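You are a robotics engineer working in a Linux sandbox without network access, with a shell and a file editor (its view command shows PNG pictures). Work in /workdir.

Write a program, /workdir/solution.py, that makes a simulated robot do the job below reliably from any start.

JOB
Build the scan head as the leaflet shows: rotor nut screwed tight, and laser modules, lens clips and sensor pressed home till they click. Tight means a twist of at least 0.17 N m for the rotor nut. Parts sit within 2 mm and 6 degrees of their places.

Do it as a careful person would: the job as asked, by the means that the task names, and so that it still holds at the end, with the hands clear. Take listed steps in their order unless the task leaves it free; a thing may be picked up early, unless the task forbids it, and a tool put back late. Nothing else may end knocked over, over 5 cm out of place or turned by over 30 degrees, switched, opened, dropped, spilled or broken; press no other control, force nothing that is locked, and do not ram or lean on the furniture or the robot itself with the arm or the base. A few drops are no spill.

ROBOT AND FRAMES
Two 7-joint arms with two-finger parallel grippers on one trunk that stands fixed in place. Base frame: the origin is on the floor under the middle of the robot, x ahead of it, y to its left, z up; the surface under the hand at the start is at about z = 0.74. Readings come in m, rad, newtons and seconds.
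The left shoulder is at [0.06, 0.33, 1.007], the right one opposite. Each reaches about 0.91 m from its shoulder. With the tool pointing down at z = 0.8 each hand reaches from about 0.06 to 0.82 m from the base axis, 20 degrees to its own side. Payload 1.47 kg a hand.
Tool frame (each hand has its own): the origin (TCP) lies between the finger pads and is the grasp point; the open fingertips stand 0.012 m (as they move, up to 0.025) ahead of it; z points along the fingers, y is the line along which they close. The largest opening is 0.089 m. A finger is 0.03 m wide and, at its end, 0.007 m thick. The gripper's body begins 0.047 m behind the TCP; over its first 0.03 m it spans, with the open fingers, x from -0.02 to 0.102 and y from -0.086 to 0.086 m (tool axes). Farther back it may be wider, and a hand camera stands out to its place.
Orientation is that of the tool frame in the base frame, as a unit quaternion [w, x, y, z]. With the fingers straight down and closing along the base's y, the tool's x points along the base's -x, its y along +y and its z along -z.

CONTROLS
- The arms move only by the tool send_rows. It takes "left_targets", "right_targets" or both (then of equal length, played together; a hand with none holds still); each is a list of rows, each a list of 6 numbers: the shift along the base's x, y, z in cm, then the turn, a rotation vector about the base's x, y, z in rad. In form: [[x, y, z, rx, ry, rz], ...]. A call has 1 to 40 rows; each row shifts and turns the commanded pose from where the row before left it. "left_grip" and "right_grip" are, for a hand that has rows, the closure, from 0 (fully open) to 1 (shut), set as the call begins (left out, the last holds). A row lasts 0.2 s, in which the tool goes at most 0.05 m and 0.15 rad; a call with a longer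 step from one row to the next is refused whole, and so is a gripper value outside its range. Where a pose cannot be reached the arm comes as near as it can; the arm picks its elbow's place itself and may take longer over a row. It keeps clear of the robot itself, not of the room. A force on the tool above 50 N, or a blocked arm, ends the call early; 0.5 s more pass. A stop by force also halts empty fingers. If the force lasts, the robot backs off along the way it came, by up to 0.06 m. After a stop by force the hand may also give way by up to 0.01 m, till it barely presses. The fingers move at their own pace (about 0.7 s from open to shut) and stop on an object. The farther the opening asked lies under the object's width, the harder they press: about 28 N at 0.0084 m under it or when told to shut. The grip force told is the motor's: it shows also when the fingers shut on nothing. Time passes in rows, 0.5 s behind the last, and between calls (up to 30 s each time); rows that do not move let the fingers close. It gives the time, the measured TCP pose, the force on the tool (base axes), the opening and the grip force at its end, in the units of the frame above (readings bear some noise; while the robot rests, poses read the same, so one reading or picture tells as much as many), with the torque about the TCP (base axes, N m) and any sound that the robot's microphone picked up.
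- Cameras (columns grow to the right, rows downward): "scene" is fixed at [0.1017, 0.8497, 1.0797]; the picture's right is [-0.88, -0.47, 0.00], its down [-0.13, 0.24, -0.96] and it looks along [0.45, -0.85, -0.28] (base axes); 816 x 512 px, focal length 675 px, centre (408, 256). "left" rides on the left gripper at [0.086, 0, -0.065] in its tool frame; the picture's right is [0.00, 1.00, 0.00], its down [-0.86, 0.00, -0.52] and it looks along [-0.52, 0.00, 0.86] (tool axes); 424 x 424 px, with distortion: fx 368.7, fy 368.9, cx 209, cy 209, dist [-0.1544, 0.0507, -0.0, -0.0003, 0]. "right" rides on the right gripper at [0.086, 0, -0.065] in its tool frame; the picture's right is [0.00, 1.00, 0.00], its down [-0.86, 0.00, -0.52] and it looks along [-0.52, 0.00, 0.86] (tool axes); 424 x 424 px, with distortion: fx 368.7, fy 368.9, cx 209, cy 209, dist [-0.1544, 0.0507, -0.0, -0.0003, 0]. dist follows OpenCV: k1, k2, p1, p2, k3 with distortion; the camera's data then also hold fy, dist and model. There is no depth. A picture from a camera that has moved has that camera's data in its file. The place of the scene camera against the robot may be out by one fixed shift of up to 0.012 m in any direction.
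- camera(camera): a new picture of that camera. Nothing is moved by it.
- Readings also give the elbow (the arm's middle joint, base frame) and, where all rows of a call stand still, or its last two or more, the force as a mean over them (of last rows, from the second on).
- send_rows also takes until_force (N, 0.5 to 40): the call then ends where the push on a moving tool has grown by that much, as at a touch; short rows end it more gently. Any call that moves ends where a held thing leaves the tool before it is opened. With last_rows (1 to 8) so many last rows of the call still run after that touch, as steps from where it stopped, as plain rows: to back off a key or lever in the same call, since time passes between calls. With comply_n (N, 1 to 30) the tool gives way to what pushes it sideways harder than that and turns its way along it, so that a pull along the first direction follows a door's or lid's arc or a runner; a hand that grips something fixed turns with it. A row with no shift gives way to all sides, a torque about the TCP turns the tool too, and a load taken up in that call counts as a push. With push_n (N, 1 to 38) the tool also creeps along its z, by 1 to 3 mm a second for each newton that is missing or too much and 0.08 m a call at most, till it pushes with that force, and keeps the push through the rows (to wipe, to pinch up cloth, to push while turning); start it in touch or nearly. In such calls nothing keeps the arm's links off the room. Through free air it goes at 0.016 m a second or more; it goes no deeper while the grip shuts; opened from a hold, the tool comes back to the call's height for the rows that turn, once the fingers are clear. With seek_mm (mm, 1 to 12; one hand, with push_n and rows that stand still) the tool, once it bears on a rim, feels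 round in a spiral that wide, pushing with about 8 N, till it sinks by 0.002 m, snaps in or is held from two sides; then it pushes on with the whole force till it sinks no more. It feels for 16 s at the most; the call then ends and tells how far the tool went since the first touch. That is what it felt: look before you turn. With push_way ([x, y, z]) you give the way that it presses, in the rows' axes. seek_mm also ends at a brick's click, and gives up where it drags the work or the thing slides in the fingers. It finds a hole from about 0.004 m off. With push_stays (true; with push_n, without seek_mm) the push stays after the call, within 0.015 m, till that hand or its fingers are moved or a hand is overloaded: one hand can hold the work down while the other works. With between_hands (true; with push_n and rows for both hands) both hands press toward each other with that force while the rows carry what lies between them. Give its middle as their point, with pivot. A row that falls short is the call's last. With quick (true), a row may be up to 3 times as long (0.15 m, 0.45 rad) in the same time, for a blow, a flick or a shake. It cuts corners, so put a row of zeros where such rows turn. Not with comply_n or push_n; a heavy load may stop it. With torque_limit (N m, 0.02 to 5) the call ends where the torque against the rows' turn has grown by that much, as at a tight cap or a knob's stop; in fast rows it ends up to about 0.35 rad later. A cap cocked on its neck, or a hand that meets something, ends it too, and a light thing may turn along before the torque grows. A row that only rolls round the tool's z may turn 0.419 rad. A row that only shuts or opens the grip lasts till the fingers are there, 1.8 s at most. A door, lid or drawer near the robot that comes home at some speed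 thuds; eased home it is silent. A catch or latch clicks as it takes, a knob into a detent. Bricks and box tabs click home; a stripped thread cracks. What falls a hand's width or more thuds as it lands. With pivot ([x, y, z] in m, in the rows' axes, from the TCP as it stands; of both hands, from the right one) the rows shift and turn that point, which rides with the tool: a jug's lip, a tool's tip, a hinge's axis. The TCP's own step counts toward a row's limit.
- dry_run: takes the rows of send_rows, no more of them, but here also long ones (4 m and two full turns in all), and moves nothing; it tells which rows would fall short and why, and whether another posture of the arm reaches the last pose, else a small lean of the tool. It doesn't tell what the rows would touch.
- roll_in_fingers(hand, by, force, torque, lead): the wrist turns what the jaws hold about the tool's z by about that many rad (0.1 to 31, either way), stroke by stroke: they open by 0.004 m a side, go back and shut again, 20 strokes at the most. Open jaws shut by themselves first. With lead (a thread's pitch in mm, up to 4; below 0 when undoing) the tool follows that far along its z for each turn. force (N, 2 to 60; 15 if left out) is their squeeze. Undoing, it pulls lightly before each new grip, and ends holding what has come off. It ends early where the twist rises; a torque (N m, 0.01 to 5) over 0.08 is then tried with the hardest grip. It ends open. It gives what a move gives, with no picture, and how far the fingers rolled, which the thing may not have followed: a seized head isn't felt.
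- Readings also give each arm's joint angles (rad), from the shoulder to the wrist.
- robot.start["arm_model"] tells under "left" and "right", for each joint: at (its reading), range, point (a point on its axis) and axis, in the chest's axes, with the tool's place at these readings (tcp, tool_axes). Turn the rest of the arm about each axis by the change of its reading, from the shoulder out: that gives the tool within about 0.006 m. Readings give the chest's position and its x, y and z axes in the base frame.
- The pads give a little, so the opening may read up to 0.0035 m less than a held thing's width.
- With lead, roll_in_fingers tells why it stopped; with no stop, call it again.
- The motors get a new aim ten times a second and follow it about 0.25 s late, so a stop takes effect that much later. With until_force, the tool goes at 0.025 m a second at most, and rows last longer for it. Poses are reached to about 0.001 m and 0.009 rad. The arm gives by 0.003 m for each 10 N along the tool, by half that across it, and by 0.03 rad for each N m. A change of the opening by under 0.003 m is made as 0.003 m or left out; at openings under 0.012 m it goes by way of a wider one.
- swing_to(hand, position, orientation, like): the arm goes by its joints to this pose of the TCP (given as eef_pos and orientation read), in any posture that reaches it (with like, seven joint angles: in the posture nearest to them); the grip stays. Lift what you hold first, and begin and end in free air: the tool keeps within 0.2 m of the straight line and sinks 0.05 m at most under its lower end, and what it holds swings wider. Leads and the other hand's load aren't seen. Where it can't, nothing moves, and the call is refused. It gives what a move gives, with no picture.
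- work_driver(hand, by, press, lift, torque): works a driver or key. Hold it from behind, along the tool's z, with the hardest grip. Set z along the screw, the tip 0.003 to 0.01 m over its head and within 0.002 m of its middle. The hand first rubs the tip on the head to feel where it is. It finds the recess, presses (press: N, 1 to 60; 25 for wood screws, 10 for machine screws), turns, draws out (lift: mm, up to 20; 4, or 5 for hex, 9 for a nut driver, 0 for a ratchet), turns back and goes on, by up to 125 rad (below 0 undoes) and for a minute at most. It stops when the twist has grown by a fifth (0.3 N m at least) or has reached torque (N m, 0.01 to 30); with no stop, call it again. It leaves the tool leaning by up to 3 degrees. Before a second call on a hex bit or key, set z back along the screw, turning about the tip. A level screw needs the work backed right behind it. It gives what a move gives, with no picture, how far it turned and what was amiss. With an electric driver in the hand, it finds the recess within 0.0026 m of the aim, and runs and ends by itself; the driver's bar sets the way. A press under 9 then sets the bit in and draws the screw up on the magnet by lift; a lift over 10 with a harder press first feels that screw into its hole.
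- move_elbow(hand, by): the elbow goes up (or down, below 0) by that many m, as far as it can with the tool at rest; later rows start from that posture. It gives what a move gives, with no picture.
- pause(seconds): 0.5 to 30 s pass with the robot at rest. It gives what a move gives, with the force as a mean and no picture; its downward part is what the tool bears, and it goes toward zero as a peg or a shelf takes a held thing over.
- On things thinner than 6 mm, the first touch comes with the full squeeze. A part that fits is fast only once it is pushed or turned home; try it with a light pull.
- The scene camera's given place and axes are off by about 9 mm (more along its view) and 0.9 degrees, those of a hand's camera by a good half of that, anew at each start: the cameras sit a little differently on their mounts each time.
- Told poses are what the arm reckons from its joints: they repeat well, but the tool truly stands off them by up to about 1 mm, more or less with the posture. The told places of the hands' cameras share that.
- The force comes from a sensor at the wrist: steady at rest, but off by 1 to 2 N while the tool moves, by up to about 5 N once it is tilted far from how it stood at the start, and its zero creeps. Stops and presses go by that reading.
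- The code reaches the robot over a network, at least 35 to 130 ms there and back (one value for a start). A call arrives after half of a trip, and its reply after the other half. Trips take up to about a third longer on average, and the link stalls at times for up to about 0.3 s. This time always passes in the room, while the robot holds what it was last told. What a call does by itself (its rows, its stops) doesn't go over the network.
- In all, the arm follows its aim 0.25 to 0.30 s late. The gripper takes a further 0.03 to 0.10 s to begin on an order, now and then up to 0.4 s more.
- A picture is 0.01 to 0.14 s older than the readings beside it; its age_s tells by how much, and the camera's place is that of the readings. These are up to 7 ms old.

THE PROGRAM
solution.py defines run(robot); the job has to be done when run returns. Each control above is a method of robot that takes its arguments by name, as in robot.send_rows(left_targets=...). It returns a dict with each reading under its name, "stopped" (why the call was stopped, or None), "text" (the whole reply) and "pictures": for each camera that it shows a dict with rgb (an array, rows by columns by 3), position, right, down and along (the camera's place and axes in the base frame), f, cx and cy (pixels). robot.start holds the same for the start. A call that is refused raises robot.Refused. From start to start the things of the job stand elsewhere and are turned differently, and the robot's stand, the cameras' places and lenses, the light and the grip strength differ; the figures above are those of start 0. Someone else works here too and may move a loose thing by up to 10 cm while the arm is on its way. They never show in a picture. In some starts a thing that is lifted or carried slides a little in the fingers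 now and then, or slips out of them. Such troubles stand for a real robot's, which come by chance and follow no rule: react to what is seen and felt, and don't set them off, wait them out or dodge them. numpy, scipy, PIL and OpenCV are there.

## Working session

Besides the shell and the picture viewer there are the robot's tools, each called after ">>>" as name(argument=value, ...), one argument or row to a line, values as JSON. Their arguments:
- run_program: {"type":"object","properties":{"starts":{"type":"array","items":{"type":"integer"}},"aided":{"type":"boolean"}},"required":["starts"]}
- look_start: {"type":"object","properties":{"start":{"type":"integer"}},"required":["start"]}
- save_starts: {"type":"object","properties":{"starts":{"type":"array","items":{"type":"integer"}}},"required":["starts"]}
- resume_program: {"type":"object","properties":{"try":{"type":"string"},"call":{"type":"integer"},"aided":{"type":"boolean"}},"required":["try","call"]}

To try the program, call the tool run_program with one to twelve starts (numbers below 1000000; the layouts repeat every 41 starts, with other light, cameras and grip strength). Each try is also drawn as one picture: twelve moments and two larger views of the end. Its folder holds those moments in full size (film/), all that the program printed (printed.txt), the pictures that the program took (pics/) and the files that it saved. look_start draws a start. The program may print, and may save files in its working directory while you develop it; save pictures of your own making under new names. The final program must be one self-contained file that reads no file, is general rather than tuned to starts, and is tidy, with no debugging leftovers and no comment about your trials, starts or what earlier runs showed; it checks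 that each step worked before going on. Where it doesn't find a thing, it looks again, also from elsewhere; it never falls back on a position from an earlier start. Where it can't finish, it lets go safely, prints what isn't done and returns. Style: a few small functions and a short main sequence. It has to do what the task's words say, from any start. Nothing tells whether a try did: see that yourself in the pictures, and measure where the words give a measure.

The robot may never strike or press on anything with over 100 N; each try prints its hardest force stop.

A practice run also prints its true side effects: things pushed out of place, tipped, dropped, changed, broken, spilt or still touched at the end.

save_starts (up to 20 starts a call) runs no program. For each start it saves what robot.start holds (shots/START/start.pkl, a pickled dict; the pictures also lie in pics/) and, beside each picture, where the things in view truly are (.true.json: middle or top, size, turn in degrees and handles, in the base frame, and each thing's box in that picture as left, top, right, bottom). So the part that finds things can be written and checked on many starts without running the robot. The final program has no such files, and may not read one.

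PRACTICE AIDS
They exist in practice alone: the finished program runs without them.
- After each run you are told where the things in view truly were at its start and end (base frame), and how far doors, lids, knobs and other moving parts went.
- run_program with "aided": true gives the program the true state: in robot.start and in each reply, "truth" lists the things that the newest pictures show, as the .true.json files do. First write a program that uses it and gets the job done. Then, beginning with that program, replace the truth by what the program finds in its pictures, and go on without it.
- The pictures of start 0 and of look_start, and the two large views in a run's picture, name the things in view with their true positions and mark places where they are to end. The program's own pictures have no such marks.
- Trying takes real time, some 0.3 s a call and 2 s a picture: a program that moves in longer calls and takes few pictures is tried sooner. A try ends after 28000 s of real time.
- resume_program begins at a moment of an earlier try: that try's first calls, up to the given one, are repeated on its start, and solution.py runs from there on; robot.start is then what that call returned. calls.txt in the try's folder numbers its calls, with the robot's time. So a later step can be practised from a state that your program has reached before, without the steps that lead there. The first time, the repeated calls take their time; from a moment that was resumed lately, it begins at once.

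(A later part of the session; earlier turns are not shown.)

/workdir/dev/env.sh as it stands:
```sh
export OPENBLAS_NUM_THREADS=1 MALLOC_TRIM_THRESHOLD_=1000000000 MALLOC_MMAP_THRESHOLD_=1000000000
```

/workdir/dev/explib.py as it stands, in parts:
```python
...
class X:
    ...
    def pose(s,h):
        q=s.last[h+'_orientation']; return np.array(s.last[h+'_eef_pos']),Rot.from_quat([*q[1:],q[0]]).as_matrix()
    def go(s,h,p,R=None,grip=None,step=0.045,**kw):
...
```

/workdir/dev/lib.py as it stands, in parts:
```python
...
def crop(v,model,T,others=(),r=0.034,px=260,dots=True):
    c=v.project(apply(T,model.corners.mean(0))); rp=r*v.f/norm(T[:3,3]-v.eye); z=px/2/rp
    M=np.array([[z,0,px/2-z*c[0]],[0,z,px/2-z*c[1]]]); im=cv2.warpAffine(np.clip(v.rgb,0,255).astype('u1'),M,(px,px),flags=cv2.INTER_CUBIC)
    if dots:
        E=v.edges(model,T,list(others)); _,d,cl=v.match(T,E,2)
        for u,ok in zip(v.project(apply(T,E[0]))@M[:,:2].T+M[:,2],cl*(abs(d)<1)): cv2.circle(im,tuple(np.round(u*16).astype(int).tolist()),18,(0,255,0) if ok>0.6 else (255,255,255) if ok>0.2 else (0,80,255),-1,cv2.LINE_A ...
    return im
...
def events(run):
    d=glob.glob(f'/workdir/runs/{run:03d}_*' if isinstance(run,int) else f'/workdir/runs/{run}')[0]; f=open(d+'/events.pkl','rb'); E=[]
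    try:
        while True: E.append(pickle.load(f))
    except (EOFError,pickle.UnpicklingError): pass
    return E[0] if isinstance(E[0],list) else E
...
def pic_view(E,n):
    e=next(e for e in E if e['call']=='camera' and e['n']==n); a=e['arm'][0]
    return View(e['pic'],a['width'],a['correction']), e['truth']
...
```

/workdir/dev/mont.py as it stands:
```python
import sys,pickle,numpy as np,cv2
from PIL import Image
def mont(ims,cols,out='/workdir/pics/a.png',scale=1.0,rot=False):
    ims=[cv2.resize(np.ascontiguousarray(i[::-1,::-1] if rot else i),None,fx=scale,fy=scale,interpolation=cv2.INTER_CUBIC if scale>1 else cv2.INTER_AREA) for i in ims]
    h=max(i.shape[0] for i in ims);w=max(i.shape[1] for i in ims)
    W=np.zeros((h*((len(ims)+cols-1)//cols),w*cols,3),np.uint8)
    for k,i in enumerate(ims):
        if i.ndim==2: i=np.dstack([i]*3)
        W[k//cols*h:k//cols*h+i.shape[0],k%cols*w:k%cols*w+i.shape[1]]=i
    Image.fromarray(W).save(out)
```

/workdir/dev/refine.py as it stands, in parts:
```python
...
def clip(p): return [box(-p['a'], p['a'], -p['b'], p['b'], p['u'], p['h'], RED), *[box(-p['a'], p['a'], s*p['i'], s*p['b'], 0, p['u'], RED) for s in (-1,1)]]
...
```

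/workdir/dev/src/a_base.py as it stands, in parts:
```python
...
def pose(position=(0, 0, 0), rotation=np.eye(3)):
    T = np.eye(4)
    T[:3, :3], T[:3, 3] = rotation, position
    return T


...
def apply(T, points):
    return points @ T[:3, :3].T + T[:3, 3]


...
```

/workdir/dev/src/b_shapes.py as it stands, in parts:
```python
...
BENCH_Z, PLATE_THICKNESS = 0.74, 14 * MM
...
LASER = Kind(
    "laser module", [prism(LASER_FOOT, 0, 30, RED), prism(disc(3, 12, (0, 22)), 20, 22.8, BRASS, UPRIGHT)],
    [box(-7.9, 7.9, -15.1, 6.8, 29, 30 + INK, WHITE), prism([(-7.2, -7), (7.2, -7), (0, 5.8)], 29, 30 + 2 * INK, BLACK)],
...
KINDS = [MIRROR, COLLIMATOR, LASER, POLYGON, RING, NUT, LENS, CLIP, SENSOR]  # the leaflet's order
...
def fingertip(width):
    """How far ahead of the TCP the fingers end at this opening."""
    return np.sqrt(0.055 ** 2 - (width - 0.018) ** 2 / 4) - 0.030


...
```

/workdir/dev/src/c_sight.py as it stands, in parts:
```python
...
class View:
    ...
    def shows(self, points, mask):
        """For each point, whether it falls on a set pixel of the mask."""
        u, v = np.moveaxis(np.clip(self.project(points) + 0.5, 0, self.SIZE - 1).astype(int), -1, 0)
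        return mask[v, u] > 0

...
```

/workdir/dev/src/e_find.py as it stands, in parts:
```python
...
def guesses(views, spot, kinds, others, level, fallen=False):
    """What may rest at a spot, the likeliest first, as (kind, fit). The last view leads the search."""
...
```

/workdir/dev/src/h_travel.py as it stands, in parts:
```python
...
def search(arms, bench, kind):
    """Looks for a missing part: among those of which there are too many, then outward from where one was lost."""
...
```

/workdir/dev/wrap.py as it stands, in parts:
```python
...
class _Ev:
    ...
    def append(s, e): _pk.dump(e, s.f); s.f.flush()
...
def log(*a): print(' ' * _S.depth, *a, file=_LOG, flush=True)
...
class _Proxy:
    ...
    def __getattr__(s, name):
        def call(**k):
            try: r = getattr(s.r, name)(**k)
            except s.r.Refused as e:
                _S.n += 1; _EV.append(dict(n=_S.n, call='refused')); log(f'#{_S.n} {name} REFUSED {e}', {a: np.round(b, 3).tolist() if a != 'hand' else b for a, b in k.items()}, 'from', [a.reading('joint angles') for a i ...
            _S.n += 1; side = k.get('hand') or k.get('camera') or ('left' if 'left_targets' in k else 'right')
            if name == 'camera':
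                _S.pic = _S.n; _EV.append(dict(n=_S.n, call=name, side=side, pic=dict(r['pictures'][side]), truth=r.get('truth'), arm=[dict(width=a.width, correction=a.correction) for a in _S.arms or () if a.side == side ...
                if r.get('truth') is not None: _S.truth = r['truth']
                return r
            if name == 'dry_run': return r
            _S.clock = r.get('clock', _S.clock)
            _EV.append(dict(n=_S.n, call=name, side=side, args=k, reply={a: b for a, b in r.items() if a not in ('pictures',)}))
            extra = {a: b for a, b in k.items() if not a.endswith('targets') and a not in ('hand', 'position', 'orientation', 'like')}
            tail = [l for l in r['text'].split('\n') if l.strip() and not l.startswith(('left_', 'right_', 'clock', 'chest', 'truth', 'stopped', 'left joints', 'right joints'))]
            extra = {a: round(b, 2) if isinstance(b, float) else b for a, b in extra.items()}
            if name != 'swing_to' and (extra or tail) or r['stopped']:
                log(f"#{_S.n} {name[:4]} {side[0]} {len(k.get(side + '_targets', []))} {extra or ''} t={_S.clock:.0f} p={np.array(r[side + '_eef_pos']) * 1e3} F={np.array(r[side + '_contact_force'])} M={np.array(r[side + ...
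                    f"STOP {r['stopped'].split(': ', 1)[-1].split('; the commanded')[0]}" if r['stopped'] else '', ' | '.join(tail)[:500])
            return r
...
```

```bash
cd /workdir/runs; for s in 3 4 6 8; do echo == $s; grep -B9 "STOP the held" 021_start$s/log.txt | grep "step (\|send\|swin\|fit" | sed 's/^ *//; s/F=.*w=/w=/; s/fit\[pick\]//; s/truth-prior.*tilt/tilt/' | cut -c1-170; done
```

```text
== 3
step ('left', 'lean', 65, 25, 'w', 0.0428, 'place', None, 3.39, 'at [602.08 282.86 749.57] up [ 1. -0.  0.] to [600.6  282.68 740.  ]')
#258 send l 1 {'left_grip': 0.41} t=520 p=[602.5 294.8 847.2] w=53.1  
#261 send l 2 {'until_force': 8} t=529 p=[590.3 298.  800.6] w=53.1  
 pic#262 share=0.80/97 moved=[-0.04 -0.37  0.19  0.11  0.04  0.  ] tilt=90 yaw=35.0
#263 send l 2 {'until_force': 5} t=532 p=[590.4 297.8 766.5] w=53.1  
#264 send l 1 {'left_grip': 1.0} t=533 p=[590.4 297.3 766.8] w=42.9  
#265 send l 3  t=535 p=[589.8 297.9 876.9] w=21.5 STOP the held thing left the tool 
step ('left', 'lean', 0, 0, 'w', 0.03, 'place', None, 5.35, 'at [730.71 334.69 749.48] up [ 1. -0.  0.] to [571.98 323.61 750.  ]')
#277 send l 1 {'left_grip': 0.55} t=580 p=[724.3 323.8 847.5] w=40.0  
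#281 send l 3 {'until_force': 8} t=593 p=[730.6 334.3 802.4] w=40.0  
 pic#282 share=0.64/138 moved=[ 0.55  0.62  0.11 -0.24 -0.3   0.19] tilt=90 yaw=144.0
#283 send l 2 {'until_force': 5} t=597 p=[731.2 335.4 768.3] w=40.0  
#284 send l 1 {'left_grip': 1.0} t=598 p=[731.1 335.4 768.4] w=29.9  
#285 send l 2  t=599 p=[731.5 335.3 819.5] w=0.0 STOP the held thing left the tool 
== 4
step ('left', 'lean', 25, 65, 'w', 0.0428, 'place', None, 3.78, 'at [609.34 330.97 749.87] up [1.   0.01 0.  ] to [617.9  245.34 740.  ]')
#224 send l 1 {'left_grip': 0.41} t=423 p=[621.2 328.3 847. ] w=53.1  
#226 send l 1 {'until_force': 8} t=425 p=[616.7 321.1 807.4] w=53.1  
 pic#227 share=0.86/204 moved=[ 0.77 -1.09  0.23 -0.43 -0.32 -0.19] tilt=90 yaw=-148.0
#228 send l 2 {'until_force': 5} t=428 p=[617.1 319.8 772.7] w=53.1  
#229 send l 1 {'left_grip': 1.0} t=430 p=[617.2 319.8 772.6] w=42.8  
#230 send l 3  t=431 p=[617.  319.9 862.1] w=0.0 STOP the held thing left the tool 
== 6
step ('left', 'lean', 0, 0, 'w', 0.02, 'place', 1, 0.26, 'at [515.37  68.71 755.29] up [ 0. -0.  1.] to [430.08 -85.01 753.75]')
#265 send l 1 {'left_grip': 0.66} t=559 p=[526.9  75.7 852.9] w=29.9  
 pic#267 share=0.77/209 moved=[ 0.24 -0.07  0.08 -0.04  0.    0.02] tilt=0 yaw=-172.0
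#268 send l 2 {'until_force': 5} t=566 p=[515.8  68.6 780.4] w=29.9  
#269 send l 1 {'left_grip': 1.0} t=566 p=[515.8  68.6 780.6] w=20.1  
#271 swin l 0  t=570 p=[468.2 -33.7 850.5] w=0.0 STOP the held thing left the tool 
step ('right', 'lean', 0, 0, 'w', 0.0298, 'place', None, 7.81, 'at [ 349.65 -541.04  746.9 ] up [1. 0. 0.] to [673.92 -76.43 746.9 ]')
#554 send r 1 {'right_grip': 0.55} t=1443 p=[ 349.7 -528.9  844.6] w=39.4  
#556 send r 1 {'until_force': 8} t=1448 p=[ 349.7 -540.9  802.8] w=39.4  
 pic#557 share=0.84/99 moved=[ 0.34 -0.64  0.15 -0.01  0.01  0.02] 
#558 send r 2 {'until_force': 5} t=1450 p=[ 350.2 -541.6  767.9] w=39.4  
#559 send r 1 {'right_grip': 1.0} t=1451 p=[ 350.  -541.6  767.5] w=29.6  
#561 swin r 0  t=1454 p=[ 587.4 -395.8  837.9] w=0.0 STOP the held thing left the tool 
== 8
step ('left', 'lean', 65, 25, 'w', 0.0428, 'place', None, 3.45, 'at [577.98 283.63 750.1 ] up [ 1. -0.  0.] to [528.27 227.48 740.  ]')
#268 send l 1 {'left_grip': 0.41} t=546 p=[585.5 293.1 847.4] w=53.1  
#272 send l 1 {'until_force': 8} t=553 p=[561.4 274.6 802. ] w=53.1  
 pic#273 share=0.80/96 moved=[-1.08 -0.43 -0.36  0.03  0.01 -0.33] tilt=90 yaw=117.0
#274 send l 2 {'until_force': 5} t=556 p=[560.6 273.3 766.1] w=53.1  
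#275 send l 1 {'left_grip': 1.0} t=558 p=[560.7 273.3 766.2] w=42.8  
#276 send l 2  t=559 p=[559.7 273.3 836.2] w=11.3 STOP the held thing left the tool 
step ('left', 'lean', 65, 25, 'w', 0.0428, 'place', None, 3.49, 'at [583.79 279.92 750.13] up [ 1. -0.  0.] to [555.17 236.09 740.  ]')
#342 send l 1 {'left_grip': 0.41} t=786 p=[587.5 292.4 847.6] w=53.1  
#346 send l 1 {'until_force': 8} t=792 p=[567.1 270.1 802.1] w=53.1  
 pic#347 share=0.77/94 moved=[-1.02 -0.29 -0.52 -0.01 -0.04 -0.18] tilt=90 yaw=111.0
#348 send l 2 {'until_force': 5} t=795 p=[566.3 270.1 766.6] w=53.1  
#349 send l 1 {'left_grip': 1.0} t=797 p=[566.2 270.2 766.5] w=42.8  
#350 send l 3  t=799 p=[565.3 270.2 857. ] w=0.0 STOP the held thing left the tool 
step ('left', 'lean', 25, 65, 'w', 0.0428, 'place', None, 3.74, 'at [555.29 237.56 749.7 ] up [1. 0. 0.] to [532.38 200.6  740.  ]')
#413 send l 1 {'left_grip': 0.41} t=962 p=[549.6 226.7 848. ] w=53.1  
#415 send l 1 {'until_force': 8} t=965 p=[544.  232.5 807. ] w=53.1  
 pic#416 share=0.86/188 moved=[-0.12  0.2   0.01  0.03  0.15 -0.28] tilt=90 yaw=111.0
#417 send l 2 {'until_force': 5} t=968 p=[544.  232.4 772.4] w=53.1  
#418 send l 1 {'left_grip': 1.0} t=970 p=[543.8 232.4 772.3] w=42.8  
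#419 send l 4  t=971 p=[543.4 232.7 888. ] w=0.0 STOP the held thing left the tool 
step ('left', 'lean', 25, 65, 'w', 0.0428, 'place', None, 3.84, 'at [610.74 232.1  750.  ] up [-1.  0.  0.] to [634.61 218.77 740.  ]')
#490 send l 1 {'left_grip': 0.41} t=1154 p=[622.1 230.1 848.6] w=53.1  
#492 send l 1 {'until_force': 8} t=1158 p=[599.3 226.4 808. ] w=53.1  
 pic#493 share=0.87/189 moved=[-0.75 -0.05 -0.23 -0.15  0.19  0.54] tilt=90 yaw=104.0
#494 send l 2 {'until_force': 5} t=1161 p=[599.4 225.6 773.3] w=53.1  
#495 send l 1 {'left_grip': 1.0} t=1162 p=[599.4 225.6 773.4] w=42.8  
#498 swin l 0  t=1168 p=[550.  213.3 837.8] w=0.0 STOP the held thing left the tool 
```

```bash
cd /workdir/dev; . ./env.sh; cat > t14.py <<'E'
from lib import *
import re
for run in sys.argv[1:]:
    E=events(run)
    for i,f in enumerate(E):
        if f['call']=='fit' and f['caller']=='pick' and f['model']=='laser module':
            nx=[e for e in E[i+1:i+14] if 'reply' in e]
            g=next((e for e in nx[:3] if any(k.endswith('_grip') and v==1 for k,v in e['args'].items())),None)
            if not g: continue
            s=g['side']; r=g['reply']; w=r[s+'_width']
            T=pose(r[s+'_eef_pos'],Rotation.from_quat(np.roll(r[s+'_orientation'],-1)).as_matrix())
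            em=apply(inv(T)@f['T'],np.array([0,.0228,.022])); 
            k=nx.index(g); after=[]
            for e in nx[k+1:]:
                if any(kk.endswith('_grip') for kk in e['args']): break
                after.append(e)
            drop=any('left the tool' in (e['reply']['stopped'] or '') for e in after)
            if w>0.04 or drop: print(run[-2:],f['pic'],'w',round(w*1e3,1),'F',r[s+'_grasp_force'],'lean',round(np.degrees(np.arccos(-T[2,2]))),'emitter x %.1f y %.0f depth %.1f'%(em[0]*1e3,em[1]*1e3,(fingertip(w)-em[2])*1e3),[round(e['reply'][s+'_width']*1e3,1) for e in after],'DROP' if drop else '')
E
python t14.py 020_start1 020_start2 021_start3 021_start4 021_start5 021_start6 021_start7 021_start8
```

```text
t1 265 w 42.8 F 27.7 lean 25 emitter x 4.5 y 21 depth 0.7 [42.8, 42.8, 42.8, 42.8, 42.8] 
t1 329 w 42.8 F 27.6 lean 65 emitter x -10.4 y -22 depth 5.7 [42.8, 42.8, 42.8, 42.8, 42.8] 
t1 374 w 42.8 F 27.9 lean 65 emitter x -10.1 y -22 depth 5.7 [42.8, 42.8, 42.8, 42.8, 42.8, 42.8] 
t1 433 w 42.8 F 28.1 lean 65 emitter x -9.7 y -21 depth 5.4 [42.8, 42.8, 42.8, 42.8, 42.8] 
t2 250 w 42.9 F 27.5 lean 25 emitter x 4.7 y 22 depth 1.2 [42.9, 42.9, 42.9, 42.9, 42.9] 
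t2 293 w 42.9 F 27.9 lean 25 emitter x 4.5 y 21 depth 1.2 [42.9, 42.9, 42.9, 42.9, 42.9] 
t2 322 w 42.9 F 28.0 lean 25 emitter x 4.1 y 21 depth 0.8 [42.9, 42.9, 42.9, 42.9, 42.9, 42.9] 
t2 364 w 42.9 F 27.6 lean 25 emitter x 4.4 y 22 depth 0.5 [42.9, 42.9, 42.9, 42.9, 42.9] 
t2 425 w 42.9 F 28.1 lean 65 emitter x -10.1 y -22 depth 5.6 [42.9, 42.9, 42.9, 42.9, 42.9, 42.9] 
t3 222 w 42.9 F 28.2 lean 25 emitter x 4.0 y 21 depth 0.6 [42.9, 42.9, 42.9, 42.9, 42.9] 
t3 262 w 42.9 F 27.6 lean 65 emitter x -10.3 y -21 depth 5.6 [21.5] DROP
t3 282 w 29.9 F 27.5 lean 0 emitter x 21.3 y -7 depth 5.9 [0.0] DROP
t4 194 w 43.2 F 27.4 lean 24 emitter x 4.4 y 21 depth 0.7 [43.2, 43.2, 43.2, 43.2, 43.2] 
t4 227 w 42.8 F 28.0 lean 24 emitter x 4.2 y 21 depth 1.1 [0.0] DROP
t5 212 w 43.3 F 27.5 lean 24 emitter x 4.3 y 21 depth 1.1 [43.3, 43.3, 43.3, 43.3, 43.3] 
t5 256 w 43.3 F 28.3 lean 24 emitter x 4.2 y 21 depth 1.0 [43.3, 43.3, 43.3, 43.3, 43.3] 
t5 294 w 42.8 F 28.3 lean 65 emitter x -10.3 y -22 depth 5.2 [42.8, 42.8, 42.8, 42.8, 42.8] 
t5 325 w 42.8 F 27.7 lean 24 emitter x 4.3 y 22 depth 1.0 [42.8, 42.8, 42.8, 42.8] 
t6 215 w 42.8 F 27.7 lean 65 emitter x -10.1 y -21 depth 5.4 [42.8, 42.8, 42.8, 42.8, 42.8] 
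t6 250 w 42.8 F 27.9 lean 24 emitter x 4.2 y 21 depth 0.5 [42.8, 42.8, 42.8, 42.8, 42.8] 
t6 267 w 20.1 F 27.9 lean 0 emitter x 21.4 y 0 depth 6.8 [20.1, 0.0] DROP
t6 278 w 42.8 F 27.7 lean 24 emitter x 4.4 y 21 depth 0.3 [42.8, 42.8, 42.8, 42.8] 
t6 354 w 42.8 F 28.1 lean 25 emitter x 4.4 y 21 depth 1.1 [42.8, 42.8, 42.8, 42.8, 42.8] 
t7 229 w 42.8 F 27.7 lean 25 emitter x 4.4 y 22 depth 0.7 [42.8, 42.8, 42.8, 42.8] 
t7 278 w 43.2 F 27.6 lean 24 emitter x 4.3 y 22 depth 1.2 [43.2, 43.2, 43.2, 43.2, 43.2] 
t7 314 w 42.8 F 27.7 lean 25 emitter x 4.5 y 21 depth 0.6 [42.8, 42.8, 42.8, 42.8, 42.8] 
t7 353 w 42.8 F 27.8 lean 65 emitter x -10.5 y -22 depth 5.0 [42.8, 42.8, 42.8, 42.8, 42.8, 42.8] 
t8 238 w 42.8 F 27.7 lean 65 emitter x -10.7 y -21 depth 5.3 [42.8, 42.8, 42.8, 42.8, 42.8] 
t8 273 w 42.8 F 27.9 lean 65 emitter x -9.8 y -22 depth 5.7 [11.3] DROP
t8 302 w 42.8 F 27.7 lean 24 emitter x 4.3 y 21 depth 0.7 [42.8, 42.8, 42.8, 42.8, 42.8] 
t8 347 w 42.8 F 27.5 lean 65 emitter x -10.2 y -22 depth 5.5 [0.0] DROP
t8 386 w 42.8 F 27.4 lean 24 emitter x 4.5 y 21 depth 0.7 [42.8, 42.8, 42.8, 42.8, 42.8, 42.8] 
t8 416 w 42.8 F 28.1 lean 25 emitter x 4.3 y 22 depth 0.8 [0.0] DROP
t8 443 w 42.8 F 27.6 lean 65 emitter x -9.9 y -22 depth 5.5 [42.8, 42.8, 42.8, 42.8, 42.8] 
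t8 493 w 42.8 F 27.5 lean 25 emitter x 5.0 y -21 depth -0.0 [42.8, 42.8, 0.0] DROP
```

```bash
cd /workdir/dev; . ./env.sh; for s in 3 4 5 7; do grep -B2 "LOSE" ../runs/021_start$s/log.txt | grep -A2 "inspect" | grep -v "^--\|send" | paste - - | sed 's/real=[0-9]* cpu=[0-9]*//; s/  */ /g' | awk 'NR%4==1' | head -5; done; cat > t15.py <<'E'
from lib import *
import re
ims=[]
for a in sys.argv[1:]:
    run,ns=a.split(':'); E=events(run); L=open(f'/workdir/runs/{run}/log.txt').read()
    for n0 in map(int,ns.split(',')):
        n=next(e['n'] for e in E if e['call']=='camera' and e['n']>n0); v,tr=pic_view(E,n)
        m=re.search(r"inspect \['([a-z ]+)'\] n=%d .*?LOSE [a-z ]+\[(.*?)\]"%n0,L,re.S); K=KIND[m[1]]; spot=np.array(m[2].split(),float)*1e-3
        g=guesses([v],spot,[k for k in KINDS if k.colour==K.colour],[],BENCH_Z,True)
        print(run,n,[(k.name[:6],f.T[2,:3].round().tolist(),round(float(f.share),2),f.expected,round(float(f.evidence),1),bool(v.shows(apply(f.T,k.body),v.open).all())) for k,f in g[:3]])
        ims+=[cv2.resize(np.clip(v.rgb,0,255).astype('u1'),(310,310),interpolation=cv2.INTER_AREA),crop(v,g[0][0].model,g[0][1].T,r=K.radius*1.2,px=310)]
mont(ims,4)
E
```

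```text
 > inspect ['laser module'] n=266 	 LOSE laser module [432.44 346.52 749.85]
 LOSE laser module [731.21 336.32 749.92]	 > search ['laser module'] n=294 
 > inspect ['laser module'] n=304 	 LOSE laser module [731.44 335.83 749.82]
 > search ['laser module'] n=314 	 > inspect ['laser module'] n=316 real=773 cpu=231
 > inspect ['laser module'] n=324 	 LOSE laser module [433.02 345.92 750.2 ]
 > inspect ['laser module'] n=231 	 LOSE laser module [685.51 309.88 749.88]
 > inspect ['laser module'] n=241 	 LOSE laser module [818.88 251.91 749.88]
 > search ['laser module'] n=251 	 > inspect ['laser module'] n=253 real=658 cpu=209
 LOSE laser module [816.14 249.6 750. ]	 > search ['laser module'] n=263 
 > inspect ['laser module'] n=273 	 LOSE laser module [816.01 249.79 749.9 ]
 > inspect ['long scan lens'] n=406 	 LOSE long scan lens [ 479.64 -262.35 752.92]
 > search ['long scan lens'] n=416 	 > inspect ['long scan lens'] n=418 real=942 cpu=191
 LOSE long scan lens [ 479.79 -261.78 752.74]	 > search ['long scan lens'] n=428 
 > inspect ['long scan lens'] n=438 	 LOSE long scan lens [ 479.65 -261.58 752.76]
 > search ['long scan lens'] n=448 	 > inspect ['long scan lens'] n=450 real=1062 cpu=251
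 > inspect ['sensor'] n=572 	 LOSE sensor [ 404.85 -318.83 748.99]
 > inspect ['sensor'] n=580 	 LOSE sensor [ 428.35 -491.9 749.02]
```

```bash
cd /workdir/dev; . ./env.sh; python t15.py 021_start3:266,316 021_start4:231,241 021_start5:406 021_start7:572,580
```

```text
021_start3 269 [('laser ', [1.0, 0.0, 0.0], 0.85, 111, 4.7, False), ('laser ', [-1.0, 0.0, -0.0], 0.55, 165, 2.0, False), ('laser ', [-1.0, -0.0, 0.0], 0.53, 129, 1.4, False)]
021_start3 318 [('laser ', [1.0, 0.0, 0.0], 0.71, 125, 3.4, False), ('laser ', [-1.0, 0.0, 0.0], 0.51, 110, 1.2, False)]
021_start4 233 [('laser ', [1.0, 0.0, 0.0], 0.85, 140, 5.4, False), ('laser ', [-1.0, 0.0, -0.0], 0.8, 112, 4.3, False)]
021_start4 243 [('laser ', [-1.0, 0.0, -0.0], 0.81, 97, 4.0, False), ('laser ', [1.0, 0.0, 0.0], 0.8, 95, 3.9, False), ('laser ', [1.0, 0.0, -0.0], 0.41, 116, 0.1, False)]
021_start5 408 [('long s', [-0.0, -0.0, 1.0], 1.0, 124, 6.7, False)]
021_start7 574 [('sensor', [1.0, 0.0, 0.0], 0.52, 56, 0.9, True), ('sensor', [0.0, -0.0, -1.0], 0.41, 44, 0.1, True), ('sensor', [-0.0, 0.0, -1.0], 0.39, 44, -0.1, True)]
021_start7 582 [('beam m', [-0.0, -0.0, -1.0], 0.21, 54, -1.4, True), ('beam m', [-0.0, 0.0, 1.0], 0.18, 95, -2.2, True)]
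```

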